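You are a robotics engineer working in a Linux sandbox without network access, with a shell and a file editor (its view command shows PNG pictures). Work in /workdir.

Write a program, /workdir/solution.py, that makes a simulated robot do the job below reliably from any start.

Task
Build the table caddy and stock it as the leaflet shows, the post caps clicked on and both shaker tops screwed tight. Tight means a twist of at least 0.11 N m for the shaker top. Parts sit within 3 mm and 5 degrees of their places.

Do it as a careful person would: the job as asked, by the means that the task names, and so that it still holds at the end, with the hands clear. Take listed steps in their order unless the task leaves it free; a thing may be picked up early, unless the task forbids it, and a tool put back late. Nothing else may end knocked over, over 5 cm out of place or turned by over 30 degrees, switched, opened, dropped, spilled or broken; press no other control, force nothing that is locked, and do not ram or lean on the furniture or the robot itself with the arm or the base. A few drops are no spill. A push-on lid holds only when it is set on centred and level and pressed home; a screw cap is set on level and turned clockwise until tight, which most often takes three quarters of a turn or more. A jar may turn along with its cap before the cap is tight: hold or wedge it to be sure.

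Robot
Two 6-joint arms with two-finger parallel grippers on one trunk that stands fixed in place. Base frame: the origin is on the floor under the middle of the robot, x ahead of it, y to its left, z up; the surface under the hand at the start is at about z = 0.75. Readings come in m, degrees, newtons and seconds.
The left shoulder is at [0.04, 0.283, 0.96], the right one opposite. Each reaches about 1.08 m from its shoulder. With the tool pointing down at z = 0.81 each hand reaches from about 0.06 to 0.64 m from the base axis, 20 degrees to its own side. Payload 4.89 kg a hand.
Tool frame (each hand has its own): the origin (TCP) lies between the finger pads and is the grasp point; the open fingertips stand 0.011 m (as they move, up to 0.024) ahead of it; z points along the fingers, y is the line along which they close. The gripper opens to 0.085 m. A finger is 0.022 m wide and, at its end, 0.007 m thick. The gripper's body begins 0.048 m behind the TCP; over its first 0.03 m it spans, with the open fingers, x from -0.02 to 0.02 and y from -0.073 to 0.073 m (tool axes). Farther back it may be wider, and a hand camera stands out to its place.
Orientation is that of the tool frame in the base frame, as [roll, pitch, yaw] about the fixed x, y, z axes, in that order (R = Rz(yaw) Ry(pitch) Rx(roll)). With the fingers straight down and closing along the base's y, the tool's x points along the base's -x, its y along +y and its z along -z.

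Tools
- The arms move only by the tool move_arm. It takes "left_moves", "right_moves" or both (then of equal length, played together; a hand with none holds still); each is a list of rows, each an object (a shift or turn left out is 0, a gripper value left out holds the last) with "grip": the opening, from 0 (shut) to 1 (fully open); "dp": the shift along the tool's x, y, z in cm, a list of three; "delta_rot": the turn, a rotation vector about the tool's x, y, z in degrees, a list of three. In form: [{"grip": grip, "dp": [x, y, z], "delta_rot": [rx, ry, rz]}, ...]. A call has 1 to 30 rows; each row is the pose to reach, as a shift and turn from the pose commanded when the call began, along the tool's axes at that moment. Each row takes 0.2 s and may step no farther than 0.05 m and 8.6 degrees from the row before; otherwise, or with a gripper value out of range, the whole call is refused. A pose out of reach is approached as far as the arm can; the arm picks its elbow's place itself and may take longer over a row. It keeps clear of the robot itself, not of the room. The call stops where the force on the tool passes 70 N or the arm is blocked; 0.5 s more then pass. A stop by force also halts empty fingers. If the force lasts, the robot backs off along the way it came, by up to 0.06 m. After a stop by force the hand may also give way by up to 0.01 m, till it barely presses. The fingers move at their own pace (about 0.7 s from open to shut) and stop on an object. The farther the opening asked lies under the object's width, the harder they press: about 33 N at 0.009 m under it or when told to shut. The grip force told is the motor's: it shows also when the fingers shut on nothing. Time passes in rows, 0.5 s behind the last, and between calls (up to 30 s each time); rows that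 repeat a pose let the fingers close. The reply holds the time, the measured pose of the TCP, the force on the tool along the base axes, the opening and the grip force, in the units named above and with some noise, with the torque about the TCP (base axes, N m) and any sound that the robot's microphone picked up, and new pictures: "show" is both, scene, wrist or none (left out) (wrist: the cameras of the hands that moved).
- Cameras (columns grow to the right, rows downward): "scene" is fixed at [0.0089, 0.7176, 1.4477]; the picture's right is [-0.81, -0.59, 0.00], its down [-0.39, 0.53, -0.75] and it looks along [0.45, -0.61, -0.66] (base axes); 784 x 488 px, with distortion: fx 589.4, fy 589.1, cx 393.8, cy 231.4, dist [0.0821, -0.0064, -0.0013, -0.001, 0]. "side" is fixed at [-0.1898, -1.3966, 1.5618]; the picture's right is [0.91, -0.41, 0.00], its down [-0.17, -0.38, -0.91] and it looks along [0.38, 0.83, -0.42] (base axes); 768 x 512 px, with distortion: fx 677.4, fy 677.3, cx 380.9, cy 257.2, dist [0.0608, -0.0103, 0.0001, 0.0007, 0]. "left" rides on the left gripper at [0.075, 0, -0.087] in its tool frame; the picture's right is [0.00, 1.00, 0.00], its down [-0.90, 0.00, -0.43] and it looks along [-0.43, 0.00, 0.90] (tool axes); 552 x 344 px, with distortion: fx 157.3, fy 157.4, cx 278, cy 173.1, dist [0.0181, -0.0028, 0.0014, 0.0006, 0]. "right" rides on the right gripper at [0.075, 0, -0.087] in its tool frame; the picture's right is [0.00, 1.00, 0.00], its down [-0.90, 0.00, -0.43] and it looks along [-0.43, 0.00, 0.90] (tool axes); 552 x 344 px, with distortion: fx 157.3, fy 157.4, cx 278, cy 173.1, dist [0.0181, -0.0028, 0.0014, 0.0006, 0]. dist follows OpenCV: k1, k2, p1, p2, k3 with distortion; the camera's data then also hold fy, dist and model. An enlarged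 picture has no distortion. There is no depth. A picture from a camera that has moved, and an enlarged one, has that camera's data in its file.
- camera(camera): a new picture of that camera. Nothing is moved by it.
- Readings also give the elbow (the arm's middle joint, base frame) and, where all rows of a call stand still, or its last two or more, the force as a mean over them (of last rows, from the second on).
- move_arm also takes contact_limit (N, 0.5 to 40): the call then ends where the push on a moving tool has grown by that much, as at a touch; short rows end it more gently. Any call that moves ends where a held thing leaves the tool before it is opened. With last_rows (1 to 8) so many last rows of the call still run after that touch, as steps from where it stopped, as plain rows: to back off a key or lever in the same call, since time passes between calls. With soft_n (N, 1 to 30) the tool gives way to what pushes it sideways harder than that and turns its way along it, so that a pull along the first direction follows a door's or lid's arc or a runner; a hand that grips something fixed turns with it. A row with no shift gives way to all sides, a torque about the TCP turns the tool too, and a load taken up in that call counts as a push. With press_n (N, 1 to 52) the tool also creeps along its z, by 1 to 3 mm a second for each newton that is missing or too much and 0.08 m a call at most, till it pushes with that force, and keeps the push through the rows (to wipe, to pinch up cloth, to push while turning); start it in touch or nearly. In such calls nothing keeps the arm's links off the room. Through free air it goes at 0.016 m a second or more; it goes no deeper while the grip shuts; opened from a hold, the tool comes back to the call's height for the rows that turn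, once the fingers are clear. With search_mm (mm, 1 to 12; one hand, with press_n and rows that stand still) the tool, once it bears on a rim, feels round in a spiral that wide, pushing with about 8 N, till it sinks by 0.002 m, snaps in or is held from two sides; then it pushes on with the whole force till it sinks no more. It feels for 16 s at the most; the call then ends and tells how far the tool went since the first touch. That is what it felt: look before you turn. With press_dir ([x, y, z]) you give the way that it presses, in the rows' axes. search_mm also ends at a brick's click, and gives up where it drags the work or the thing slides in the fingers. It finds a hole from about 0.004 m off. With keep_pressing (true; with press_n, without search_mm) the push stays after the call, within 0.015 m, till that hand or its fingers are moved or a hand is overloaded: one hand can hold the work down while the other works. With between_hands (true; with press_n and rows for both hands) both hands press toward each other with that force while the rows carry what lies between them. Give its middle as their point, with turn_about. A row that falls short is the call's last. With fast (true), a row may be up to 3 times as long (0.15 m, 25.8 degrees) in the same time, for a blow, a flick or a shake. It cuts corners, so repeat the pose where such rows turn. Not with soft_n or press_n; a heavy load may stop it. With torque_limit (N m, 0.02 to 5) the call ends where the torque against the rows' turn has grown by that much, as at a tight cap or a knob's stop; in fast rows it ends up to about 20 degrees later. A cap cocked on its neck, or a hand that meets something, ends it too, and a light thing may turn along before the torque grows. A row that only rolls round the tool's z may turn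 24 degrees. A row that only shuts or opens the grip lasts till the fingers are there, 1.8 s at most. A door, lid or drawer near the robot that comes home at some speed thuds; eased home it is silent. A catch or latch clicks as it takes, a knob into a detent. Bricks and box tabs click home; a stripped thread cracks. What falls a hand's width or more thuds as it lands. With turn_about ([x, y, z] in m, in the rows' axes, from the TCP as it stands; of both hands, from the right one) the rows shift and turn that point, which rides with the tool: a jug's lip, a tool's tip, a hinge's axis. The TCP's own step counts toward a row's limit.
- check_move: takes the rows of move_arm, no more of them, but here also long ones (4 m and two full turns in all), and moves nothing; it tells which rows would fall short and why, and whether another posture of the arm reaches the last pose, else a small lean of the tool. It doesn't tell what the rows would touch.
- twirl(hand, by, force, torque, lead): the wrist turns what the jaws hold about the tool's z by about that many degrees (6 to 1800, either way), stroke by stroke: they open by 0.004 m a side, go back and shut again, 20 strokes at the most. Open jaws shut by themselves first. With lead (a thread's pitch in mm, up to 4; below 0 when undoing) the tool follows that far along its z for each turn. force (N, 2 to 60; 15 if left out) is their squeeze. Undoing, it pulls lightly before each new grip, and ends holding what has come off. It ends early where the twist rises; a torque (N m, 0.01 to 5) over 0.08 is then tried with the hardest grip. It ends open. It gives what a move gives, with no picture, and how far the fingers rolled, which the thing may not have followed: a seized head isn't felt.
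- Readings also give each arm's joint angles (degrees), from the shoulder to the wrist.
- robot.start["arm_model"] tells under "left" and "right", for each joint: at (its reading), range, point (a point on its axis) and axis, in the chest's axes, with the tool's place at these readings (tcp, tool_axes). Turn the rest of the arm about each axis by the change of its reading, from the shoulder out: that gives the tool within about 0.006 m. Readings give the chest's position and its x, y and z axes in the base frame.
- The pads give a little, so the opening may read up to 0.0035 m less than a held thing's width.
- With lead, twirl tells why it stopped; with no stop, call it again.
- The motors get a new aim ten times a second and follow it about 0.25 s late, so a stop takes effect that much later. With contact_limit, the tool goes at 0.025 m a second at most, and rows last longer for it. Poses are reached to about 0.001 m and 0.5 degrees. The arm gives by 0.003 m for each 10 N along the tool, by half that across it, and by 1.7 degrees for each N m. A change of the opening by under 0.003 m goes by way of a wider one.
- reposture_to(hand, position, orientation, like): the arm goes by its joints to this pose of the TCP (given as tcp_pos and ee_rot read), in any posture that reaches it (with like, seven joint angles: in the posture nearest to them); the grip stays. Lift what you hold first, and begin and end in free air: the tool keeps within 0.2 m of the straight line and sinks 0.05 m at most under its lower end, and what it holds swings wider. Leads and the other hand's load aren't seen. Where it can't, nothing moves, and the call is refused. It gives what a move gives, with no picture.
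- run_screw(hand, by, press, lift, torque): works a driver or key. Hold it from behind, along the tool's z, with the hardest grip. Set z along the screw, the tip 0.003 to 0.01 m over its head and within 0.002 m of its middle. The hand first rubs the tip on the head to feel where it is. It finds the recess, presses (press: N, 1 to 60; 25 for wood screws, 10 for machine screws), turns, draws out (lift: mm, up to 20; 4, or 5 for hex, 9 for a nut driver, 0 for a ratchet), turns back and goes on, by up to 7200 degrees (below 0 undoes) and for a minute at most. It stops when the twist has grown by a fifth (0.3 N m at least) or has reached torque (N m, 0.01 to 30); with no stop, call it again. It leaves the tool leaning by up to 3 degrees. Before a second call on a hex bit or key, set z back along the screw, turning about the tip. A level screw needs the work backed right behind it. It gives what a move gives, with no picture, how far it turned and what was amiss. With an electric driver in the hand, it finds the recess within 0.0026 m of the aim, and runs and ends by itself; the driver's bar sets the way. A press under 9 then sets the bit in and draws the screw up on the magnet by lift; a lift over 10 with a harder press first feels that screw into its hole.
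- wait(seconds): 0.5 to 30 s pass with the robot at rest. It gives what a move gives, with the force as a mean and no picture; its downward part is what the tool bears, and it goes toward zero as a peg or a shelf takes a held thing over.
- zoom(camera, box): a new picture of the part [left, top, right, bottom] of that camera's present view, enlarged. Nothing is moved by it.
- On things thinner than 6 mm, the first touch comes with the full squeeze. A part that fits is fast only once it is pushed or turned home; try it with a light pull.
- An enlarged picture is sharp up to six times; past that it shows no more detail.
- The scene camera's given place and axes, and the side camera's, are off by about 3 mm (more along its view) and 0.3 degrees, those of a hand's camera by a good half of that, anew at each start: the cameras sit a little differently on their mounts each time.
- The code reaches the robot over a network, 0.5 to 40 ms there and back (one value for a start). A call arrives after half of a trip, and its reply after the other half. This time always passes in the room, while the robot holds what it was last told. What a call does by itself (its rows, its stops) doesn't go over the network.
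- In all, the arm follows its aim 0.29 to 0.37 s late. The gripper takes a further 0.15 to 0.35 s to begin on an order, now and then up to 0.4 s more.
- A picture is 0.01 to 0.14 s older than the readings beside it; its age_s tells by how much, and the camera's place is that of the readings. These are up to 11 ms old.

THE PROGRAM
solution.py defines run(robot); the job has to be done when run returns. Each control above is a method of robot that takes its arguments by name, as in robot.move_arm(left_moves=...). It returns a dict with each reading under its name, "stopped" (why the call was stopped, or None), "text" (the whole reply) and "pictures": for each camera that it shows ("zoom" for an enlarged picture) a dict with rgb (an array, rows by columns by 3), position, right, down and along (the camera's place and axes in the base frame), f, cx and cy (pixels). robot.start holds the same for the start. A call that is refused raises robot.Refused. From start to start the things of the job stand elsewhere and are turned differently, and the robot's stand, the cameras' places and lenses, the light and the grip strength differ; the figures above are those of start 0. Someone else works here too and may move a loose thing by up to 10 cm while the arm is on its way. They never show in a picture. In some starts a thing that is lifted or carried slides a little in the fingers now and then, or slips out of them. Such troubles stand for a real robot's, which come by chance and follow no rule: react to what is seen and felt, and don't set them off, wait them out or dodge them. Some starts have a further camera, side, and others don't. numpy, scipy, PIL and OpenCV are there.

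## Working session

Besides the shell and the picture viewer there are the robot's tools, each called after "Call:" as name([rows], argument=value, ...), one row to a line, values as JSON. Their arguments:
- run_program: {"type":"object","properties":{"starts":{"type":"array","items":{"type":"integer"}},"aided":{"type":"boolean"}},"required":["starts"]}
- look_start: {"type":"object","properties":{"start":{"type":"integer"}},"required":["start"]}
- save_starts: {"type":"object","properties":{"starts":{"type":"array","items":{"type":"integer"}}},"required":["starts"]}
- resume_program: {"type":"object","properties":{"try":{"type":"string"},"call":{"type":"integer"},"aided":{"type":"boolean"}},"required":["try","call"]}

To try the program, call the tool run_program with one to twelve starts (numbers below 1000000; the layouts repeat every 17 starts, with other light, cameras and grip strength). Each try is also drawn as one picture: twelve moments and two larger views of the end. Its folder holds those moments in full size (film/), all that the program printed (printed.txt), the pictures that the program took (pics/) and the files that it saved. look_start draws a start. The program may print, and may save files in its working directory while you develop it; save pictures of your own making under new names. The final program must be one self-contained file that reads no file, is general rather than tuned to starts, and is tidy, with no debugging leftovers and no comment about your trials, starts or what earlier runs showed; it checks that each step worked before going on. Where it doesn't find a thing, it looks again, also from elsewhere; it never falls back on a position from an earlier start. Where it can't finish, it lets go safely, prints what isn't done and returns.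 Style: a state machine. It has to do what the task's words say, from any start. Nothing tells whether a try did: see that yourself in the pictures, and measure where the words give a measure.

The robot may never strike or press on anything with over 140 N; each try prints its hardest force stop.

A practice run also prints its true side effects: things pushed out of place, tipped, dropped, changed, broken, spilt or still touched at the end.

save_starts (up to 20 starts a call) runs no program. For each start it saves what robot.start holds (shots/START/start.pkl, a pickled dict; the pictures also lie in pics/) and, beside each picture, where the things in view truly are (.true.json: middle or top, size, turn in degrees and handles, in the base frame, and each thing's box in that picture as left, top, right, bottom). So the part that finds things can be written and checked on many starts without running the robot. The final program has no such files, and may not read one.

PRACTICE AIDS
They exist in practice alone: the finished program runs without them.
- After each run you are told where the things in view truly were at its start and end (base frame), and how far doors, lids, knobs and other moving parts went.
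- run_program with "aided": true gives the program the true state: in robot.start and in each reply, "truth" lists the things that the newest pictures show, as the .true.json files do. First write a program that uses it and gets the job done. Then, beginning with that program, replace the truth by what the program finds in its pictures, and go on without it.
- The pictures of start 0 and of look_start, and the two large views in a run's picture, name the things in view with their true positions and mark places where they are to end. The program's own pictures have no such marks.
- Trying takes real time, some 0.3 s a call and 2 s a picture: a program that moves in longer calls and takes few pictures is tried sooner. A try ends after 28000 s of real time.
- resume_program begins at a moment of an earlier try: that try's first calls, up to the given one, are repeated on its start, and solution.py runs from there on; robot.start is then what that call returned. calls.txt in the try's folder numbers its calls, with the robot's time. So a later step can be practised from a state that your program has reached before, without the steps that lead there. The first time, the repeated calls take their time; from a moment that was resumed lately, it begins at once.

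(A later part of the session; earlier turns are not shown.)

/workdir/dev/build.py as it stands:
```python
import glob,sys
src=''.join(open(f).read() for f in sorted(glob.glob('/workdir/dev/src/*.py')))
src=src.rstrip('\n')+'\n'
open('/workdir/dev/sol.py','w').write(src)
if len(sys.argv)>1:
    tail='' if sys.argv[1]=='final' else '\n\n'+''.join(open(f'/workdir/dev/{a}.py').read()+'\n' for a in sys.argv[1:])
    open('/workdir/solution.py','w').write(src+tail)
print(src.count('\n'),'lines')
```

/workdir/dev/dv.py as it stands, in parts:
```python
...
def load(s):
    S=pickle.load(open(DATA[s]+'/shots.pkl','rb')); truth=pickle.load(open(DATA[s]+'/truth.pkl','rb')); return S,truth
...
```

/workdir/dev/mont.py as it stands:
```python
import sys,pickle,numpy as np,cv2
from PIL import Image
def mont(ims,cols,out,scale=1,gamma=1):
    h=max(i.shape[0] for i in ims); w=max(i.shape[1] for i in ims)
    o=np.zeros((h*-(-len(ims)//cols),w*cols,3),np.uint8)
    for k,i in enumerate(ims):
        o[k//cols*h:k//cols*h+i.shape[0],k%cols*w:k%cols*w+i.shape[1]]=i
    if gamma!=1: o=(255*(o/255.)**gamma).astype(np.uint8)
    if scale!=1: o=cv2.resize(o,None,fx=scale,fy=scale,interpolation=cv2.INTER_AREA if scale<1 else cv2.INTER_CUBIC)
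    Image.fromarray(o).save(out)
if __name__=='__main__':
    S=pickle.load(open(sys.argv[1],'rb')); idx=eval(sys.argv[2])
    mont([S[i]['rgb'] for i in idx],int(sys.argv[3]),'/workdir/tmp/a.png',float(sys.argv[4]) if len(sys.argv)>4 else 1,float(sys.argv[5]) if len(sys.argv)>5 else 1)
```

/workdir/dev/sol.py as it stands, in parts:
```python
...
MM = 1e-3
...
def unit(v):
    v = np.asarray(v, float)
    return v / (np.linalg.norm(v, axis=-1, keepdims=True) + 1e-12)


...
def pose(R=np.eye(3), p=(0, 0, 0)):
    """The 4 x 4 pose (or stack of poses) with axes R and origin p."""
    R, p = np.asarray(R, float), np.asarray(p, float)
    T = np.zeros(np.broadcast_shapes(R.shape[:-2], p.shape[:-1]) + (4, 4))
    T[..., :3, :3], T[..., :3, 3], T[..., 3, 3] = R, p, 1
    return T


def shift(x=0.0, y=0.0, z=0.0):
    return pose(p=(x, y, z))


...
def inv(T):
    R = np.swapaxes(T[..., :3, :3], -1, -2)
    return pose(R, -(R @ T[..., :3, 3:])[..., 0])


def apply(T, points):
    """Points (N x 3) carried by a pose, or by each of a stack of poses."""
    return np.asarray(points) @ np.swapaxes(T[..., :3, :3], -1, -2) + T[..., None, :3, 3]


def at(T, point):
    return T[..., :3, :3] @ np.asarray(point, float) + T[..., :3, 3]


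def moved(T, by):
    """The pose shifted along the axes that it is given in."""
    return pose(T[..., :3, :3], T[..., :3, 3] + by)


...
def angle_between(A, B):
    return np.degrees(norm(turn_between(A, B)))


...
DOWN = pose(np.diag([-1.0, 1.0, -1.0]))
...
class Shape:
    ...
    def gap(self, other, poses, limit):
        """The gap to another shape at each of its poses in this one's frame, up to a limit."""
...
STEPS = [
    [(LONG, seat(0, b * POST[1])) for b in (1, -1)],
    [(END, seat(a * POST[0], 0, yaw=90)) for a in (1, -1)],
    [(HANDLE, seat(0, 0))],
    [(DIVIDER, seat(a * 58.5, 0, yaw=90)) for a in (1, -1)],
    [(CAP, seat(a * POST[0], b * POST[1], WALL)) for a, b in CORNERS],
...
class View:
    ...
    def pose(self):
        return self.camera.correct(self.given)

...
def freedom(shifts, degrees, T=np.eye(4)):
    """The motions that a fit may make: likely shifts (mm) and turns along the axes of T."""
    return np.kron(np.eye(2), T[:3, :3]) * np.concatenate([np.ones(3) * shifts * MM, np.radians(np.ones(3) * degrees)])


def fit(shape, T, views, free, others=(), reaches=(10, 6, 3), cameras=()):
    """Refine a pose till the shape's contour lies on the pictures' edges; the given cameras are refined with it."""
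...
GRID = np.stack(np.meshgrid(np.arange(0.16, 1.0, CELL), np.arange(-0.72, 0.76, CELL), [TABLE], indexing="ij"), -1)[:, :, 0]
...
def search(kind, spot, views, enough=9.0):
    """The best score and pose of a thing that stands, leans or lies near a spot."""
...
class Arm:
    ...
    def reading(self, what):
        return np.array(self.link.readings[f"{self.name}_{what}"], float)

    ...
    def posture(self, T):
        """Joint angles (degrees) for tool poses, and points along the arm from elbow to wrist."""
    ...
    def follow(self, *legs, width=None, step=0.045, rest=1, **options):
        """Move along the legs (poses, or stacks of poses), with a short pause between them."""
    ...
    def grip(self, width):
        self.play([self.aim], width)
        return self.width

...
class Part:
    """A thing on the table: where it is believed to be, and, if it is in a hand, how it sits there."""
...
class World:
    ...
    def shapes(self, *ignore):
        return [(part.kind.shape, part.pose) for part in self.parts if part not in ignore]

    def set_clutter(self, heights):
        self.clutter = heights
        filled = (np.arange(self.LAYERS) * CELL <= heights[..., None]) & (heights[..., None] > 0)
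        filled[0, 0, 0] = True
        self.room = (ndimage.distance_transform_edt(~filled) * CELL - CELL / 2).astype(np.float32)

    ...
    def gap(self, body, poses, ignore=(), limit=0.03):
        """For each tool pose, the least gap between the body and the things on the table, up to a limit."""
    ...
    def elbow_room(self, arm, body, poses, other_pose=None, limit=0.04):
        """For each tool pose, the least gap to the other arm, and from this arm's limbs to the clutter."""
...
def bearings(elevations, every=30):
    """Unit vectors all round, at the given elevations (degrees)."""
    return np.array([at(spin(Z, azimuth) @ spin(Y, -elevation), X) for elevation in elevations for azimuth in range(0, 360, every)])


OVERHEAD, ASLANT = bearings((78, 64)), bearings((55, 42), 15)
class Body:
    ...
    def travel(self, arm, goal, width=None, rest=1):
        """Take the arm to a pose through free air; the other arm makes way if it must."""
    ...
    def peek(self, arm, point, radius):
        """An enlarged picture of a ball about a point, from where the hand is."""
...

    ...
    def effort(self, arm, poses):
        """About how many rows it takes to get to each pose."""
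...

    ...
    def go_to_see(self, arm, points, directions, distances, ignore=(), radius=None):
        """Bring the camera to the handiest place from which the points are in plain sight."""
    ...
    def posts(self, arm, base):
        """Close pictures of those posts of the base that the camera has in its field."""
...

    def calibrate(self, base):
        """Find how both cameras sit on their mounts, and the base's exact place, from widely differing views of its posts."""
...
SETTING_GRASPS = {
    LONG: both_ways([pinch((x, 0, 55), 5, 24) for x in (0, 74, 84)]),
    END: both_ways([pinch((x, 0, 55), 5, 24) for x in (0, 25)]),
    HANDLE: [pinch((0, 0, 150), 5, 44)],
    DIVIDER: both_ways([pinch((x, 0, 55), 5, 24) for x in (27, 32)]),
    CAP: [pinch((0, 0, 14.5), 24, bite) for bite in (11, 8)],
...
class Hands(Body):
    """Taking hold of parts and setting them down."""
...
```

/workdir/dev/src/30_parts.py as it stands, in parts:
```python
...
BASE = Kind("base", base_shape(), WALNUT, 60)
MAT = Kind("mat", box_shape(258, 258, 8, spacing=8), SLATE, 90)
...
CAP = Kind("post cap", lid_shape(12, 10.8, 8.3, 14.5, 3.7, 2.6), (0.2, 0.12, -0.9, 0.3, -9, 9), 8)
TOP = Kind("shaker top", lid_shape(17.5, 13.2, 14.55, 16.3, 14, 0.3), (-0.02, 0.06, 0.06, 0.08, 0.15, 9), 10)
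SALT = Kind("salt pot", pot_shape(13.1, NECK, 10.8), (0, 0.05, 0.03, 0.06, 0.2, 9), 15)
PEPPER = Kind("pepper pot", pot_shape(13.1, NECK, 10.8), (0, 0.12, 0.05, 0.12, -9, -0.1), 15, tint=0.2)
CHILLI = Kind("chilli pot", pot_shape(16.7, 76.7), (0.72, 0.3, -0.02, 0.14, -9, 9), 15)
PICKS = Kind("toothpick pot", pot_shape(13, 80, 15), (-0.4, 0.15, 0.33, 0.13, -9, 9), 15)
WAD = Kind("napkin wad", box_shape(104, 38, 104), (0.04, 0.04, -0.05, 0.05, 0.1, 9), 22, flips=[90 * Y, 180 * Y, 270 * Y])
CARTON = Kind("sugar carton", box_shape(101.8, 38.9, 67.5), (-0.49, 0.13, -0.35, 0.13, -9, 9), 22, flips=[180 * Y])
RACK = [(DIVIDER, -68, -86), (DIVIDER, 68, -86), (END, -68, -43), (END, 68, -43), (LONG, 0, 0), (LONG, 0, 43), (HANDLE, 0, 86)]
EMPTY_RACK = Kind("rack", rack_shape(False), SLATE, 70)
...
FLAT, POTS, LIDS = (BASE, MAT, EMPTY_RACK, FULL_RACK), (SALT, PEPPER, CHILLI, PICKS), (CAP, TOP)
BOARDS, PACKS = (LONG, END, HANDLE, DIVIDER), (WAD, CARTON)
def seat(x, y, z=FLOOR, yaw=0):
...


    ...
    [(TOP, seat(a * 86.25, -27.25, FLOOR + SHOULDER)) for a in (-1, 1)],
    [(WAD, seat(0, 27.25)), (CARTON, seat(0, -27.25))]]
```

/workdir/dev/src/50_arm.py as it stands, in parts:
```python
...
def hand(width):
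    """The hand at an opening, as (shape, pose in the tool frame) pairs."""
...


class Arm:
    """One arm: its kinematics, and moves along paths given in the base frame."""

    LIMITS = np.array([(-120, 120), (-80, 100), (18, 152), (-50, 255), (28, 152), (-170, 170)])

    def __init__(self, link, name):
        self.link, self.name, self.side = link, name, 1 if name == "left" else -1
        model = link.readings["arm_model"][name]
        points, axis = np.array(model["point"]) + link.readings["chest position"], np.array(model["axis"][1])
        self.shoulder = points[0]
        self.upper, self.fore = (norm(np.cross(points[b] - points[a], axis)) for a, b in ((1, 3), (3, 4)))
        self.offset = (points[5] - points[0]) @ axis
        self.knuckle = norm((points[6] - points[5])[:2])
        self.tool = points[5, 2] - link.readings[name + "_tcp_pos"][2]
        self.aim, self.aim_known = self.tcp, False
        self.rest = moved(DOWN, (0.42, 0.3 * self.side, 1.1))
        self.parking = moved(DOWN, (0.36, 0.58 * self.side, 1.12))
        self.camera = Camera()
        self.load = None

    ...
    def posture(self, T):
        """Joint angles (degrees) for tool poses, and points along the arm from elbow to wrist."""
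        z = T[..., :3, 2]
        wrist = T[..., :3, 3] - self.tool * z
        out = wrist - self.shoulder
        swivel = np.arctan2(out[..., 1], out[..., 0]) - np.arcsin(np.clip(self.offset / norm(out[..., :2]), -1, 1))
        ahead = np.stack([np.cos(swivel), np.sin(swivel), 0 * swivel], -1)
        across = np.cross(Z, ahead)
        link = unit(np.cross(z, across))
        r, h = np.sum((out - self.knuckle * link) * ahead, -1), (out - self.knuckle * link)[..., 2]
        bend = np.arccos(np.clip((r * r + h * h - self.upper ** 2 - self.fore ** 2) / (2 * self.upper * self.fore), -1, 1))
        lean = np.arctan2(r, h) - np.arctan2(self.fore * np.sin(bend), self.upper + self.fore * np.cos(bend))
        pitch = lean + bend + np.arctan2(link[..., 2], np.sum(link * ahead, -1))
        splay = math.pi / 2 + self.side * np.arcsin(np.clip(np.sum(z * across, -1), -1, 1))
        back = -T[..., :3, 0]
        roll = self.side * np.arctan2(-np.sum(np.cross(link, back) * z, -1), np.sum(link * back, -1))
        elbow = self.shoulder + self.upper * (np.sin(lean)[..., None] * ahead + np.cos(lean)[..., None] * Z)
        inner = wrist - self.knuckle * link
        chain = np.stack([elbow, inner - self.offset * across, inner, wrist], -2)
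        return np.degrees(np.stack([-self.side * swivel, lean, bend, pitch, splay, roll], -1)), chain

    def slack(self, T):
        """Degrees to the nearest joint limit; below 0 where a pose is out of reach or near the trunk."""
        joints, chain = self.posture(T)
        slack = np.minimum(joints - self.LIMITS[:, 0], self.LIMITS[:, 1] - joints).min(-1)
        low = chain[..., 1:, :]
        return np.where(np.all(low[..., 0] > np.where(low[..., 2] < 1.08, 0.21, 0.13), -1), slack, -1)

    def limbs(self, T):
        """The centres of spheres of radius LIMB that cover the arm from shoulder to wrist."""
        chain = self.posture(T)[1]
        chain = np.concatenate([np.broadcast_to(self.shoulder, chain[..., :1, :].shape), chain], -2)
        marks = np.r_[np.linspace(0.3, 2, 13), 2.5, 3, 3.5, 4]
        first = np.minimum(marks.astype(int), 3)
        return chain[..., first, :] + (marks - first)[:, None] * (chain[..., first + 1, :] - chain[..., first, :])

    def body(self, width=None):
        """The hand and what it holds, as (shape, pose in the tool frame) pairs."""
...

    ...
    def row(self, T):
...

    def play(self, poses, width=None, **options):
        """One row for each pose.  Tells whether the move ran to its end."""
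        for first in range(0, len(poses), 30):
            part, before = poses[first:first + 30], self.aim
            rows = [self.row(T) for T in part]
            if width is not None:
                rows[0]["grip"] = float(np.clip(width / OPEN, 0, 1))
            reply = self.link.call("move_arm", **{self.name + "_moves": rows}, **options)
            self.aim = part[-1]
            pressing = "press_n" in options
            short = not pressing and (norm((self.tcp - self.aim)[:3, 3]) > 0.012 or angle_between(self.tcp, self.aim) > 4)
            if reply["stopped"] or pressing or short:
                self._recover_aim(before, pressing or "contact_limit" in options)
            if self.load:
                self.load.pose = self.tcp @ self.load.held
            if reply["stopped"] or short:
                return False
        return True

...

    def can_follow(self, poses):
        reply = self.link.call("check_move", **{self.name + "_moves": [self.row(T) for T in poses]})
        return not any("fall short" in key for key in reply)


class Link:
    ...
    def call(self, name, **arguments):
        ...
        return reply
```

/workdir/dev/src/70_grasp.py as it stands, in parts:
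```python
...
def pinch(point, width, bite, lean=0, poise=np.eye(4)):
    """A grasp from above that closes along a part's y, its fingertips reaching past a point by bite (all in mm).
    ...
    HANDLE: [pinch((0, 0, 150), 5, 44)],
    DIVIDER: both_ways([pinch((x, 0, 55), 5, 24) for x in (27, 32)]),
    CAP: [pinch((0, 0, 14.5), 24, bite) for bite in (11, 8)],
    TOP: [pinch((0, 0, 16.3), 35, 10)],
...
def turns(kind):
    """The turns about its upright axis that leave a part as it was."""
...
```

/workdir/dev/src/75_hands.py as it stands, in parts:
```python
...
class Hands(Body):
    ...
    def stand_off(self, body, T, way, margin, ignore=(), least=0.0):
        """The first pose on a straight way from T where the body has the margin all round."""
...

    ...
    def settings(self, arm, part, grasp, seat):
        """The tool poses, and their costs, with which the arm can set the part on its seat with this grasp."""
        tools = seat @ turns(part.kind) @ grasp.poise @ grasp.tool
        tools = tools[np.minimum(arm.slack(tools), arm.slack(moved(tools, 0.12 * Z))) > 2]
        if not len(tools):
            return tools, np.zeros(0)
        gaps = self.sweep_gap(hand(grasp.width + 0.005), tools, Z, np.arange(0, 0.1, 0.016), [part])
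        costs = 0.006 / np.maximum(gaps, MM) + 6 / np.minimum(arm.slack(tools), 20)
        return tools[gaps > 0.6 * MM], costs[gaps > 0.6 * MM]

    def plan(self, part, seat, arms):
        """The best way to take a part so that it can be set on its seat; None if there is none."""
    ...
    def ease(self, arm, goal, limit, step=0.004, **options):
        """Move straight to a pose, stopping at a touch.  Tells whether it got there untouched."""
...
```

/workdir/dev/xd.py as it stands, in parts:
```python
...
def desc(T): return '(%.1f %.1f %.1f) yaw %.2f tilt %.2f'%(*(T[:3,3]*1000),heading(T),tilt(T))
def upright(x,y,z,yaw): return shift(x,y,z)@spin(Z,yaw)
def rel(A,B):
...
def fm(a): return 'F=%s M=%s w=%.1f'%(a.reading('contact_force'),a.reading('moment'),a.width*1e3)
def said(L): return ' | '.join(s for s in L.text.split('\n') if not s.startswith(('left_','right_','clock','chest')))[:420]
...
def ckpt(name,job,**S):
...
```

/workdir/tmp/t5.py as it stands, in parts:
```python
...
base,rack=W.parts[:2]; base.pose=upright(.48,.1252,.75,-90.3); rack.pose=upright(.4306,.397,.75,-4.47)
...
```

```bash
cd /workdir && cat > tmp/t6.py <<'E'
import sys; sys.path.insert(0,'/workdir/dev')
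from dv import *
import re,collections
np.set_printoptions(precision=3)
class Rb: start=pickle.load(open('/workdir/shots/0/start.pkl','rb'))
b=Hands(Rb)
for a in b.arms:
    print(a.offset,a.posture(a.tcp),a.reading('joint angles'),a.reading('elbow')); print(np.array(Rb.start['arm_model'][a.name]['point'])+[0,0,.96])
a=b.right; b.left.aim=b.left.parking; print(b.left.posture(b.left.aim))
out=pickle.load(open('runs/019_start0/reach.pkl','rb'))
T=np.array([o[0] for o in out]); why=np.array(['ok' if 'every' in o[2]['text'] else 'body' if "robot's body" in o[2]['text'] else 'arm' if 'other arm' in o[2]['text'] else 'joint' if 'at its end' in o[2]['text'] else 'x' for o in out])
j,ch=a.posture(T)
for k in np.flatnonzero(why=='arm')[::3]: print(T[k,:3,3],j[k].round(),ch[k,0],ch[k,2])
E
python3 tmp/t6.py
```

```text
-0.13403338999999995 (array([  8.35 ,   0.704, 105.684, 106.388,  90.   ,   8.35 ]), array([[0.065, 0.419, 1.385],
       [0.437, 0.365, 1.274],
       [0.418, 0.232, 1.274],
       [0.517, 0.217, 1.274]])) [  8.4   0.7   0.  105.7 106.4  90.    8.3] [0.068 0.413 1.384]
[[0.06  0.42  0.96 ]
 [0.04  0.283 0.96 ]
 [0.04  0.283 0.96 ]
 [0.064 0.412 1.385]
 [0.436 0.358 1.274]
 [0.418 0.232 1.274]
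 [0.517 0.217 1.174]]
0.13396686 (array([  9.766,  12.564,  90.218, 102.782,  90.   ,   9.766]), array([[ 0.151, -0.404,  1.375],
       [ 0.528, -0.339,  1.288],
       [ 0.505, -0.207,  1.288],
       [ 0.604, -0.191,  1.288]])) [  9.8  12.6   0.   90.2 102.8  90.    9.8] [ 0.151 -0.397  1.375]
[[ 0.06  -0.42   0.96 ]
 [ 0.037 -0.284  0.96 ]
 [ 0.037 -0.284  0.96 ]
 [ 0.15  -0.397  1.375]
 [ 0.527 -0.333  1.288]
 [ 0.505 -0.207  1.288]
 [ 0.604 -0.19   1.188]]
(array([-51.275, -24.915, 112.485,  87.57 ,  90.   , -51.275]), array([[-0.052,  0.28 ,  1.345],
       [ 0.193,  0.586,  1.362],
       [ 0.297,  0.502,  1.362],
       [ 0.36 ,  0.58 ,  1.362]]))
[0.154 0.151 1.026] [ 67.  12.  94. 106.  90.  52.] [ 0.093 -0.341  1.376] [0.115 0.058 1.268]
[0.201 0.25  0.797] [ 67.  39.  90. 130.  90. -76.] [ 0.166 -0.172  1.288] [0.161 0.158 1.039]
[0.159 0.29  0.999] [ 72.  27.  80. 116.  92.  -0.] [ 0.12  -0.236  1.338] [0.109 0.162 1.222]
[0.176 0.184 0.87 ] [ 67.  26. 100. 126.  90.  38.] [ 0.133 -0.251  1.343] [0.137 0.093 1.112]
[0.183 0.166 0.962] [ 74.  26.  85.  98. 112.  64.] [ 0.111 -0.244  1.343] [0.084 0.146 1.204]
[0.248 0.239 0.961] [ 63.  29.  81. 109.  90.  97.] [ 0.153 -0.24   1.333] [0.203 0.15  1.203]
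[0.241 0.252 0.951] [ 64.  30.  80. 110.  90. -86.] [ 0.154 -0.228  1.327] [0.197 0.162 1.193]
[0.23  0.282 0.787] [65. 56. 57. 89. 87. 34.] [ 0.211 -0.103  1.2  ] [0.246 0.281 1.048]
[0.167 0.221 1.003] [ 62.  38.  58.  64.  72. 155.] [ 0.185 -0.188  1.293] [0.253 0.219 1.251]
[0.211 0.239 1.024] [ 66.  25.  77. 102.  90.  13.] [ 0.133 -0.257  1.346] [0.17  0.148 1.266]
[0.185 0.24  0.907] [ 68.  30.  88. 117.  90. 135.] [ 0.139 -0.225  1.329] [0.147 0.147 1.149]
[0.164 0.17  0.989] [ 75.  15. 101. 124. 111. 126.] [ 0.089 -0.311  1.37 ] [0.049 0.064 1.198]
[0.187 0.172 0.851] [  65.   26.  103.  129.   90. -134.] [ 0.138 -0.251  1.342] [0.144 0.081 1.093]
[0.217 0.19  0.968] [ 63.  21.  91. 112.  90.  53.] [ 0.128 -0.284  1.357] [0.172 0.101 1.21 ]
[0.212 0.117 0.995] [ 74.  20.  91.  97. 122. -10.] [ 0.101 -0.28   1.359] [0.077 0.109 1.219]
[0.165 0.159 0.987] [  67.   15.   97.  111.   90. -135.] [ 0.103 -0.321  1.371] [0.126 0.067 1.229]
[0.231 0.181 1.006] [ 70.  20.  91. 114. 111. -55.] [ 0.109 -0.287  1.361] [0.11  0.105 1.225]
[0.259 0.243 0.92 ] [  62.   31.   83.  114.   90. -115.] [ 0.163 -0.224  1.323] [0.212 0.154 1.163]
```

```bash
cd /workdir && python3 - <<'E'
p='/workdir/dev/src/50_arm.py'; s=open(p).read()
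s=s.replace('''        chain = np.stack([elbow, inner - self.offset * across, inner, wrist], -2)
''','''        aside = self.offset * across
        chain = np.stack([self.shoulder + aside, elbow + aside, elbow, inner - aside, inner, wrist], -2)
''')
s=s.replace("points along the arm from elbow to wrist","the bends of the arm from shoulder to wrist")
s=s.replace('''        low = chain[..., 1:, :]
        return np.where(np.all(low[..., 0] > np.where(low[..., 2] < 1.08, 0.21, 0.13), -1), slack, -1)''','''        wrist = chain[..., 4:, :]
        return np.where(np.all(wrist[..., 0] > np.where(wrist[..., 2] < 1.1, 0.165, 0.11), -1), slack, -1)''')
s=s.replace('''        chain = self.posture(T)[1]
        chain = np.concatenate([np.broadcast_to(self.shoulder, chain[..., :1, :].shape), chain], -2)
        marks = np.r_[np.linspace(0.3, 2, 13), 2.5, 3, 3.5, 4]
        first = np.minimum(marks.astype(int), 3)
''','''        chain, marks = self.posture(T)[1], np.r_[np.linspace(0, 1, 7), 1.5, np.linspace(2, 3, 7), 3.5, 4, 4.5, 5]
        first = np.minimum(marks.astype(int), 4)
''')
s=s.replace("(-80, 100), (18, 152)","(-50, 100), (18, 156)")
s=s.replace('''        for first in range(0, len(poses), 30):
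            part, before = poses[first:first + 30], self.aim
''','''        while poses:
            count = max(1, np.argmax(np.append(angle_between(self.aim, np.array(poses[:30])) > 170, True)))
            part, poses, before = poses[:count], poses[count:], self.aim
''')
s=s.replace('''    def can_follow(self, poses):
        reply = self.link.call("check_move", **{self.name + "_moves": [self.row(T) for T in poses]})
        return not any("fall short" in key for key in reply)

''','')
s=s.replace("(0.36, 0.58 * self.side, 1.12)","(0.38, 0.55 * self.side, 1.1)")
open(p,'w').write(s)
p='/workdir/dev/src/70_grasp.py'; s=open(p).read()
s=s.replace("[pinch((x, 0, 55), 5, 24) for x in (27, 32)]","[pinch((x, 0, 55), 5, bite, lean) for x, bite, lean in ((20, 22, 22), (28, 13, 0))]")
open(p,'w').write(s)
E
python3 dev/build.py; cat > tmp/t6.py <<'E'
import sys; sys.path.insert(0,'/workdir/dev')
from dv import *
import re,collections
np.set_printoptions(precision=3)
class Rb: start=pickle.load(open('/workdir/shots/0/start.pkl','rb'))
b=Hands(Rb)
a=b.right; b.left.aim=moved(DOWN,(.36,.58,1.12))
out=pickle.load(open('runs/019_start0/reach.pkl','rb'))
T=np.array([o[0] for o in out]); why=np.array(['ok' if 'every' in o[2]['text'] else 'body' if "robot's body" in o[2]['text'] else 'arm' if 'other arm' in o[2]['text'] else 'joint' if 'at its end' in o[2]['text'] else 'x' for o in out])
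j,ch=a.posture(T); er=b.world.elbow_room(a,a.body(),T,limit=.1); sl=a.slack(T); good=(sl>0)&(er>.012)
print({w:(int((good&(why==w)).sum()),int((why==w).sum())) for w in set(why)})
for k in np.flatnonzero(((why=='arm')|(why=='body'))&good): print(why[k],T[k,:3,3],j[k].round(),ch[k,4],er[k].round(3))
E
python3 tmp/t6.py; python3 tmp/t5.py
```

```text
1225 lines
{np.str_('ok'): (404, 495), np.str_('arm'): (2, 54), np.str_('body'): (2, 49), np.str_('joint'): (26, 43)}
body [ 0.238 -0.363  0.88 ] [-35. -44. 153.  95.  87. -34.] [ 0.198 -0.353  1.139] 0.1
body [ 0.291 -0.444  1.006] [-71. -40. 134.  66.  72.  23.] [ 0.225 -0.49   1.255] 0.1
arm [0.283 0.22  0.902] [  59.   31.   87.  117.   90. -130.] [0.232 0.134 1.145] 0.036
arm [0.24  0.3   0.822] [ 59.  46.  74. 111.  71. -56.] [0.275 0.203 1.063] 0.013
long board left 2.78 0 0.019 1.3 2 0.2s
long board left 4.24 2 0.019 1.3 2 0.2s
end board left 3.16 0 0.019 1.3 2 0.1s
end board left 2.68 0 0.019 1.3 1 0.1s
handle left 3.25 0 0.019 1.3 2 0.1s
divider left 4.66 2 0.019 1.66 2 0.2s
divider left 4.51 2 0.019 1.66 2 0.2s
post cap left 2.83 1 0.038 1.3 22 0.3s
post cap left 3.11 1 0.038 1.3 22 0.2s
post cap left 3.10 1 0.038 1.3 22 0.2s
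post cap left 2.95 1 0.038 1.3 23 0.2s
chilli pot left 4.15 0 0.054799999999999995 2.48 3 0.3s
toothpick pot left 4.31 0 0.054799999999999995 2.48 4 0.3s
salt pot left 3.91 0 0.054799999999999995 2.48 1 0.3s
pepper pot left 3.93 0 0.054799999999999995 2.48 2 0.3s
shaker top NONE [[0], [0]] [[16], [17]]
shaker top NONE [[0], [0]] [[18], [16]]
napkin wad left 4.92 0 0.052 3.36 2 0.6s
sugar carton NONE [[2, 2, 2, 2, 2, 2], [2, 2, 2, 2, 1, 1]] [[0, 0, 0, 0, 0, 0], [0, 0, 0, 0, 0, 0]]
```

```bash
cd /workdir && sed -i 's/(-50, 100), (18, 156)/(-38, 100), (18, 156)/' dev/src/50_arm.py && python3 dev/build.py && cat >> tmp/t5.py <<'E'
for k,S in (STEPS[-1][1],STEPS[3][0]):
 for g in SETTING_GRASPS[k][::2]:
  T=base.pose@S@g.poise@g.tool
  print(k.name,[(p.kind.name,j,round(d*1e3,1)) for p in W.parts if p.kind is not k for j,(sh,_) in enumerate(hand(g.width+.005)) for d in [p.kind.shape.gap(sh,(inv(p.pose)@np.stack([moved(T,Z*h) for h in np.arange(0,.1,.016)])),.006).min()] if d<.003])
E
python3 tmp/t5.py | tail -5
```

```text
1225 lines
sugar carton [('napkin wad', 0, np.float64(-0.0)), ('toothpick pot', 0, np.float64(1.6)), ('pepper pot', 0, np.float64(1.6)), ('handle', 0, np.float64(2.0))]
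sugar carton [('napkin wad', 0, np.float64(0.4)), ('toothpick pot', 0, np.float64(-1.4)), ('pepper pot', 0, np.float64(1.6)), ('long board', 0, np.float64(0.9)), ('handle', 0, np.float64(0.9))]
sugar carton [('napkin wad', 0, np.float64(1.4)), ('toothpick pot', 0, np.float64(-1.4)), ('pepper pot', 0, np.float64(1.6)), ('divider', 0, np.float64(2.2)), ('long board', 0, np.float64(-1.0)), ('handle', 0, np.float64(-1.0))]
divider [('napkin wad', 0, np.float64(-18.6)), ('napkin wad', 1, np.float64(-4.9)), ('toothpick pot', 0, np.float64(-11.2)), ('handle', 0, np.float64(-1.0))]
divider [('napkin wad', 0, np.float64(-18.2)), ('toothpick pot', 0, np.float64(-11.2))]
```

```bash
cd /workdir && python3 - <<'E'
p='/workdir/dev/src/70_grasp.py'; s=open(p).read()
s=s.replace("((20, 22, 22), (28, 13, 0))","((25, 22, 20), (28, 13, 0))")
s=s.replace("CAP: [pinch((0, 0, 14.5), 24, bite) for bite in (11, 8)]","CAP: [pinch((0, 0, 14.5), 24, bite, lean) for bite, lean in ((11, 0), (8, 0), (7, 20), (7, -20))]")
open(p,'w').write(s)
p='/workdir/dev/src/30_parts.py'; s=open(p).read()
s=s.replace("[(WAD, seat(0, 27.25)), (CARTON, seat(0, -27.25))]","[(CARTON, seat(0, -27.25)), (WAD, seat(0, 27.25))]")
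open(p,'w').write(s)
p='/workdir/dev/src/75_hands.py'; s=open(p).read()
s=s.replace("hand(grasp.width + 0.005)","hand(grasp.width + 0.004)")
open(p,'w').write(s)
E
cat > dev/x5.py <<'E'
def study(b,a,p):
    W=b.world; V=[]; k=p.kind; rad=max(.04,k.shape.reach*(.75 if k in BOARDS else 1)+.01)
    for i in range(2):
        D=OVERHEAD
        if k in BOARDS: D=[d for d in bearings((62,),15) if (1-2*i)*d@p.pose[:3,1]>.35]
        elif V: D=D[D@unit(V[0].eye-p.middle)<.92]
        b.go_to_see(a,apply(p.pose,k.inside[:8]*[1,1,0]+k.shape.high*Z),D,(.26,.33),[p],rad); V.append(b.peek(a,p.middle,rad))
    if k in BOARDS: T=p.pose; free=freedom((2,1,.3),(2,.02,.7),T)
    else: T=search(k,p.middle,V,.9)[1]; free=freedom(3,3)
    f=fit(k.shape,T,V,free,W.shapes(p),(10,6,4,3,2)); print(' study',k.name,rel(p.pose,f.pose),'%.2f'%f.support,desc(f.pose)); p.pose=f.pose; return V
def take(b,p,S,arms):
    W=b.world; V=study(b,arms[0],p); pl=b.plan(p,S,arms); a=pl.arm; G=pl.tool
    b.travel(a,b.stand_off(hand(pl.opening),G,-G[:3,2],.014,least=.05),width=pl.opening)
    ok=b.ease(a,G,4); a.follow(G,rest=0) ; print(' down',ok,rel(G,a.tcp),fm(a)); pre=a.tcp; a.grip(0); print(' shut',rel(G,a.tcp),fm(a))
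    H=inv(a.tcp)@p.pose; N=inv(G)@p.pose; mid=p.kind.shape.middle
    p.held=moved(N,(at(H,mid)-at(N,mid))*[1,0,1]); a.load=p
    a.follow(b.stand_off(a.body(),a.aim,Z,.012,[p]),step=.012); b.link.call('wait',seconds=1.5); print(' up',fm(a)); return a,pl.grasp
def over(b,a,p,g,S):
    T,c=b.settings(a,p,g,S); T=T[np.argmin(c+.03*b.effort(a,T))]; Q=T@inv(g.tool); 
    G=min((Q@t@inv(p.held) for t in turns(p.kind)),key=lambda G:angle_between(G,T))
    if p.kind in LIDS: G=moved(T,Q[:3,3]-(T@p.held)[:3,3])
    b.travel(a,b.stand_off(a.body(),G,Z,.01,[p])); return G
def letgo(b,a,p,g,S):
    a.grip(g.width+.004); a.load=None; p.pose=S; p.placed=True; print(' open',fm(a))
    a.follow(b.stand_off(a.body(),a.aim,Z,.015),step=.015)
def check(b,a,p,base):
    V=[]
    for i in range(2):
        b.go_to_see(a,apply(base.pose,[(0,0,.19)]),[d for d in bearings((60,)) if (1-2*i)*d[1]>.2],(.2,.26),radius=.05); V+=b.posts(a,base)
        V.append(b.peek(a,p.middle,p.kind.shape.reach+.01))
    f=fit(BASE.shape,base.pose,V,freedom((2,2,.05),(.01,.01,1)),b.world.shapes(base),(12,8,5,3,3)); D=f.pose@inv(base.pose); print(' base',rel(base.pose,f.pose),'%.2f'%f.support); base.pose=f.pose
    for q in b.world.parts:
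        if q.placed: q.pose=D@q.pose
    f=fit(p.kind.shape,p.pose,V,freedom(2,2),b.world.shapes(p),(14,10,6,4,3)); print(' CHECK',p.kind.name,rel(p.pose,f.pose),'%.2f'%f.support); return f.pose
def first(robot):
    b=Hands(robot); l,r=b.arms; W=b.world; L=b.link
    K=dict(base=BASE,mat=MAT,carton=CARTON,wad=WAD,chilli=CHILLI,picks=PICKS,salt=SALT,pepper=PEPPER,top=TOP,cap=CAP,rack=EMPTY_RACK)
    W.parts=[Part(K[n],T) for n,T in pickle.load(open('/workdir/tmp/found0.pkl','rb'))]
    base,rack=W.parts[:2]; base.pose=upright(.48,.1239,.75,-90.4); rack.pose=upright(.4306,.397,.75,-4.47)
    W.parts+=[Part(k,rack.pose@shift(x*MM,y*MM,.008)) for k,x,y in RACK]
    H=np.zeros(GRID.shape[:2]); H[GRID[...,0]>.68]=.24; W.set_clutter(H)
    print('cal',b.calibrate(base),desc(base.pose),L.readings['clock']); return b
E
cat > dev/x6.py <<'E'
def run(robot):
    b=first(robot); l,r=b.arms; W=b.world; L=b.link; base=W.parts[0]
    for st in STEPS[:4]:
      for k,S0 in st:
        S=base.pose@S0; p=[p for p in W.parts if p.kind is k and not p.placed][0]; print(k.name,L.readings['clock'])
        a,g=take(b,p,S,[l]); G=over(b,a,p,g,S)
        for i in range(4):
            ok=b.ease(a,G@shift(z=0),5); print(' ins',ok,rel(G,a.tcp),fm(a),said(L))
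            if ok or (a.tcp-G)[2,3]<.002: break
            a.follow(moved(G,Z*((a.tcp-G)[2,3]+.003)))
        letgo(b,a,p,g,S); check(b,a,p,base)
    ckpt('boards',b)
E
python3 dev/build.py xd x5 x6
```

```text
1225 lines
```

Call:
run_program(starts=[0], aided=true)

```text
start 0: the program ran to its end; ended at 357 s after 267 calls; force stops 0; side effects: none; picture: runs/020_start0/film.png
truly, at the start (base frame, m): caddy base middle [0.48, 0.125, 0.791], turned -90.0 degrees; handle board middle [0.438, 0.48, 0.833], turned -5.0 degrees; long board middle [0.435, 0.44, 0.785], turned -5.0 degrees; end board middle [0.36, 0.359, 0.785], turned -5.0 degrees; cross divider middle [0.357, 0.316, 0.785], turned -5.0 degrees; long board middle [0.431, 0.397, 0.785], turned -5.0 degrees; end board middle [0.496, 0.349, 0.785], turned -5.0 degrees; cross divider middle [0.492, 0.306, 0.785], turned -5.0 degrees; salt pot middle [0.353, 0.069, 0.789], turned 111.0 degrees; pepper pot middle [0.343, 0.198, 0.789], turned 100.0 degrees; chilli pot middle [0.312, -0.217, 0.797], turned -173.0 degrees; toothpick pot middle [0.319, -0.377, 0.79], turned 61.0 degrees; sugar sachet carton middle [0.428, -0.081, 0.792], turned -16.0 degrees; cream napkin wad middle [0.525, -0.095, 0.81], turned -90.0 degrees; post cap middle [0.582, -0.079, 0.757], turned 101.0 degrees; post cap middle [0.427, -0.363, 0.757], turned -73.0 degrees
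truly, at the end (base frame, m): caddy base middle [0.481, 0.126, 0.791], turned -91.0 degrees; handle board middle [0.482, 0.127, 0.848], turned -91.0 degrees; long board middle [0.463, 0.128, 0.77], turned -101.0 degrees; end board middle [0.479, 0.012, 0.795], turned 179.0 degrees; cross divider middle [0.481, 0.069, 0.8], turned -1.0 degrees; long board middle [0.536, 0.125, 0.795], turned -91.0 degrees; end board middle [0.483, 0.241, 0.8], turned -1.0 degrees; cross divider middle [0.482, 0.183, 0.827], turned -1.0 degrees; salt pot middle [0.353, 0.069, 0.789], turned 111.0 degrees; pepper pot middle [0.343, 0.198, 0.789], turned 100.0 degrees; chilli pot middle [0.312, -0.217, 0.797], turned -173.0 degrees; toothpick pot middle [0.319, -0.377, 0.79], turned 61.0 degrees; sugar sachet carton middle [0.428, -0.081, 0.792], turned -16.0 degrees; cream napkin wad middle [0.525, -0.095, 0.81], turned -90.0 degrees; post cap middle [0.582, -0.079, 0.757], turned 101.0 degrees; post cap middle [0.427, -0.363, 0.757], turned -73.0 degrees
d in row 2 (left hand): the force on the tool changed by as much as was asked; the commanded pose now lies on the row's line, as far along as the tool got
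 ins False d=(0.99 0.64 -4.15) r=(-0.14 0.22 0.13) F=[0.6 0.  0.8] M=[-0.02  0.04 -0.01] w=4.7 left joints allow a turn about the tool's z of: [190.0, -150.0] | stopped in row 2 (left hand): the force on the tool changed by as much as was asked; the commanded pose now lies on the row's line, as far along as the tool got
 open F=[ 0.3 -0.2  0. ] M=[0.01 0.01 0.  ] w=10.3
 base d=(0.31 -0.03 -0.08) r=(0.01 0.02 0.03) 0.50
 CHECK divider d=(0.41 0.99 4.62) r=(0.03 0.79 -0.30) 0.71
divider 308.8
 study divider d=(-0.11 -0.61 -0.14) r=(0.29 -0.00 -0.41) 0.70 (491.5 305.4 757.9) yaw -4.88 tilt 0.29
 down True d=(-0.26 0.26 -0.28) r=(-0.13 0.00 -0.17) F=[-0.1  0.4  0.2] M=[ 0.   -0.01 -0.02] w=18.8
 shut d=(-0.26 0.26 -0.28) r=(-0.13 0.00 -0.17) F=[0.2 0.5 0. ] M=[ 0.01  0.   -0.03] w=4.9
 up F=[-0.2 -0.2 -0.6] M=[ 0.02 -0.04  0.02] w=4.9
 ins False d=(10.30 -0.11 -30.06) r=(-0.13 0.13 -0.12) F=[0.8 0.4 1.2] M=[-0.03  0.01  0.  ] w=4.9 left joints allow a turn about the tool's z of: [180.0, -160.0] | stopped in row 13 (left hand): the force on the tool changed by as much as was asked; the commanded pose now lies on the row's line, as far along as the tool got
 ins False d=(10.30 -0.41 -30.06) r=(-0.13 0.13 -0.12) F=[-0.2 -0.7  0.6] M=[0.   0.03 0.01] w=4.9 left joints allow a turn about the tool's z of: [180.0, -160.0] | stopped in row 3 (left hand): the force on the tool changed by as much as was asked; the commanded pose now lies on the row's line, as far along as the tool got
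 ins False d=(10.52 -0.21 -30.08) r=(-0.13 0.13 -0.12) F=[ 0.8 -0.5  2.7] M=[-0.05  0.05  0.01] w=4.9 left joints allow a turn about the tool's z of: [180.0, -160.0] | stopped in row 3 (left hand): the force on the tool changed by as much as was asked; the commanded pose now lies on the row's line, as far along as the tool got
 ins False d=(10.64 -0.62 -29.83) r=(-0.13 0.13 -0.12) F=[-0.4  0.6  1.6] M=[-0.02 -0.02  0.01] w=4.9 left joints allow a turn about the tool's z of: [180.0, -160.0] | stopped in row 3 (left hand): the force on the tool changed by as much as was asked; the commanded pose now lies on the row's line, as far along as the tool got
 open F=[-0.5 -0.1 -0.4] M=[ 0.02  0.   -0.04] w=10.2
 base d=(0.20 -0.12 -0.03) r=(0.00 0.02 -0.05) 0.41
 CHECK divider d=(0.76 -4.33 4.40) r=(-1.76 -0.85 -0.42) 0.12
CHECKPOINT boards 267
```

```bash
cd /workdir && sed -e 's/left joints allow.*//' runs/020_start0/printed.txt | head -64 | cut -c1-150
```

```text
cal 0.5504475410812848 (480.2 125.3 749.8) yaw -90.34 tilt 0.01 50.7
long board 50.7
 study long board d=(0.60 -0.20 -0.60) r=(0.16 0.01 -0.15) 0.89 (431.2 396.8 757.4) yaw -4.62 tilt 0.16
 down True d=(-0.04 -0.70 0.21) r=(0.04 0.01 -0.12) F=[0.3 0.4 0.4] M=[-0.04 -0.01 -0.01] w=19.7
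 shut d=(-0.02 -0.50 0.21) r=(-0.06 0.01 -0.12) F=[ 0.3 -0.8 -0.9] M=[-0.05 -0.03 -0.06] w=4.7
 up F=[0.6 0.5 0.7] M=[-0.03  0.02 -0.02] w=4.7
 ins True d=(-0.53 -0.36 -0.37) r=(-0.01 0.11 -0.14) F=[-1.1  0.1 -1. ] M=[ 0.03  0.01 -0.02] w=4.7 
 open F=[ 0.3 -0.3 -0.5] M=[-0.04  0.   -0.01] w=9.9
 base d=(0.26 0.04 0.11) r=(-0.01 -0.02 -0.08) 0.54
 CHECK long board d=(-0.00 0.71 -0.20) r=(0.24 0.36 0.18) 0.85
long board 87.1
 study long board d=(0.85 -0.19 -0.95) r=(-0.06 0.01 -0.14) 0.70 (434.8 439.6 757.1) yaw -4.61 tilt 0.07
 down True d=(0.09 0.52 0.55) r=(-0.24 0.11 -0.11) F=[-0.2  0.2  0.2] M=[0. 0. 0.] w=18.4
 shut d=(0.08 0.42 0.55) r=(-0.24 0.11 -0.11) F=[-0.5  0.3  0. ] M=[-0.04 -0.01 -0.01] w=4.9
 up F=[ 0.3  0.5 -0.4] M=[-0.04 -0.03  0.02] w=4.9
 ins False d=(0.31 0.35 -42.75) r=(-0.10 -0.21 0.09) F=[ 0.7 -1.1 -1.3] M=[-0.16  0.03 -0.03] w=4.9 
 ins False d=(0.31 0.45 -30.75) r=(-0.10 -0.51 0.19) F=[-0.5  0.3 -1.4] M=[-0.04  0.03  0.02] w=4.9 
 ins False d=(0.41 0.65 -29.65) r=(0.10 -0.81 0.19) F=[-0.4 -1.1 -1.3] M=[ 0.21 -0.02 -0.03] w=4.9 
 ins False d=(0.81 -0.25 -29.35) r=(0.10 -0.31 0.19) F=[ 0.8 -0.1 -1.6] M=[-0.03  0.01  0.  ] w=4.9 
 open F=[-0.2  0.1  0.5] M=[0.01 0.04 0.01] w=10.0
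 base d=(-0.81 -0.00 -0.08) r=(-0.00 -0.01 -0.24) 0.49
 CHECK long board d=(2.94 3.69 -5.32) r=(3.35 -3.16 0.07) 0.22
end board 132.7
 study end board d=(0.32 0.77 -0.82) r=(0.81 0.00 -0.09) 0.73 (359.8 360.2 757.2) yaw -4.56 tilt 0.81
 down True d=(1.04 0.10 -0.31) r=(0.09 0.11 0.24) F=[ 0.9 -1.2  0.2] M=[0.02 0.   0.03] w=18.8
 shut d=(1.04 0.20 -0.31) r=(-0.01 0.11 0.14) F=[-0.7 -1.2  0.4] M=[-0.04  0.03 -0.01] w=4.7
 up F=[0.1 0.6 0.2] M=[ 0.   -0.01 -0.02] w=4.7
 ins True d=(-0.09 0.12 -0.21) r=(-0.01 0.20 -0.15) F=[ 0.7  1.3 -0.1] M=[-0.02  0.03 -0.04] w=5.3 
 open F=[ 0.1 -0.7 -0.2] M=[ 0.   -0.01  0.  ] w=10.2
 base d=(-0.31 0.25 0.12) r=(0.01 0.01 -0.43) 0.47
 CHECK end board d=(-0.25 -2.37 -0.12) r=(-2.33 -0.20 0.24) 0.85
end board 171.3
 study end board d=(-0.08 -0.63 -0.79) r=(-0.55 -0.01 -0.35) 0.72 (494.9 348.2 757.2) yaw -4.82 tilt 0.55
 down True d=(0.05 0.06 -0.39) r=(0.05 0.01 0.08) F=[ 0.2  0.2 -0.3] M=[ 0.    0.03 -0.01] w=18.7
 shut d=(0.05 0.06 -0.39) r=(0.05 0.01 0.08) F=[-0.7  0.1 -0.2] M=[0.   0.   0.01] w=4.6
 up F=[-0.1 -0.1 -1. ] M=[ 0.   -0.03  0.01] w=4.6
 ins False d=(0.03 -0.33 -4.04) r=(-0.10 0.20 0.22) F=[ 0.1 -0.3  1.3] M=[-0.02  0.04  0.01] w=4.6 
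 ins False d=(0.03 -0.33 -3.94) r=(-0.10 0.20 0.22) F=[ 0.4 -0.6  2.3] M=[ 0.02  0.01 -0.03] w=4.6 
 ins False d=(0.03 -0.13 -3.94) r=(-0.10 0.20 0.22) F=[-0.3 -0.8  0.3] M=[0.   0.04 0.  ] w=4.6 
 ins False d=(-0.18 -0.43 -4.04) r=(-0.10 0.20 0.12) F=[0.8 0.4 0.5] M=[-0.02  0.05  0.03] w=4.6 
 open F=[-0.4  0.   0.4] M=[-0.01 -0.04  0.03] w=10.0
 base d=(0.08 0.41 0.12) r=(0.01 0.02 0.02) 0.45
 CHECK end board d=(-0.50 -0.39 5.19) r=(-0.10 1.19 -0.13) 0.73
handle 212.6
 study handle d=(0.70 -0.16 -0.05) r=(0.05 -0.00 -0.40) 0.69 (438.0 482.5 758.0) yaw -4.87 tilt 0.05
 down True d=(-0.63 -0.06 -0.14) r=(0.05 0.20 -0.07) F=[-0.5  0.1 -1.3] M=[-0.02  0.04  0.01] w=18.9
 shut d=(-0.63 -0.06 -0.14) r=(0.05 0.20 -0.07) F=[ 0.  -1.1  0.3] M=[0.02 0.01 0.  ] w=4.6
 up F=[ 0.1 -0.6 -0.9] M=[-0.01 -0.01 -0.02] w=4.6
 ins False d=(0.42 0.09 -4.86) r=(0.12 0.19 -0.06) F=[-0.4 -0.8  0.7] M=[-0.01  0.02 -0.03] w=4.6 
 ins False d=(0.72 0.18 -4.76) r=(0.12 0.19 -0.06) F=[ 0.8 -0.3  0.7] M=[0.02 0.03 0.01] w=4.6 
 ins False d=(0.11 -0.11 -4.66) r=(0.12 0.19 -0.06) F=[ 0.9 -0.8  1. ] M=[-0.01  0.    0.  ] w=4.6 
 ins False d=(0.53 0.49 -4.66) r=(0.12 0.19 -0.06) F=[ 0.2 -0.1  0.9] M=[0.   0.01 0.04] w=4.6 
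 open F=[-0.9 -0.5  0. ] M=[ 0.01 -0.03  0.02] w=10.1
 base d=(-0.39 -0.17 0.04) r=(0.00 -0.01 -0.00) 0.48
 CHECK handle d=(-0.35 0.13 5.15) r=(0.05 -0.22 -0.01) 0.59
divider 259.2
 study divider d=(-0.06 -0.04 -0.48) r=(-0.17 -0.00 -0.23) 0.72 (356.0 316.5 757.5) yaw -4.70 tilt 0.17
 down True d=(0.27 0.61 -0.35) r=(0.04 0.10 0.22) F=[-0.4  0.6 -0.1] M=[0.02 0.02 0.04] w=18.8
 shut d=(0.27 0.61 -0.35) r=(0.07 0.10 0.12) F=[-0.4 -0.8  0.5] M=[-0.01 -0.01  0.01] w=4.7
 up F=[-0.1 -0.8  0.1] M=[-0.01  0.05  0.01] w=4.7
 ins False d=(1.19 0.03 -3.86) r=(-0.14 0.22 0.13) F=[-0.2  0.   2.3] M=[0.01 0.06 0.02] w=4.7 
 ins False d=(1.28 0.03 -3.83) r=(-0.14 0.22 0.13) F=[0.8 0.6 0.8] M=[0.   0.03 0.02] w=4.7 
 ins False d=(1.51 0.32 -3.85) r=(-0.14 0.22 0.13) F=[ 0.2 -0.4  0.7] M=[0.02 0.   0.02] w=4.7 
 ins False d=(0.99 0.64 -4.15) r=(-0.14 0.22 0.13) F=[0.6 0.  0.8] M=[-0.02  0.04 -0.01] w=4.7 
```

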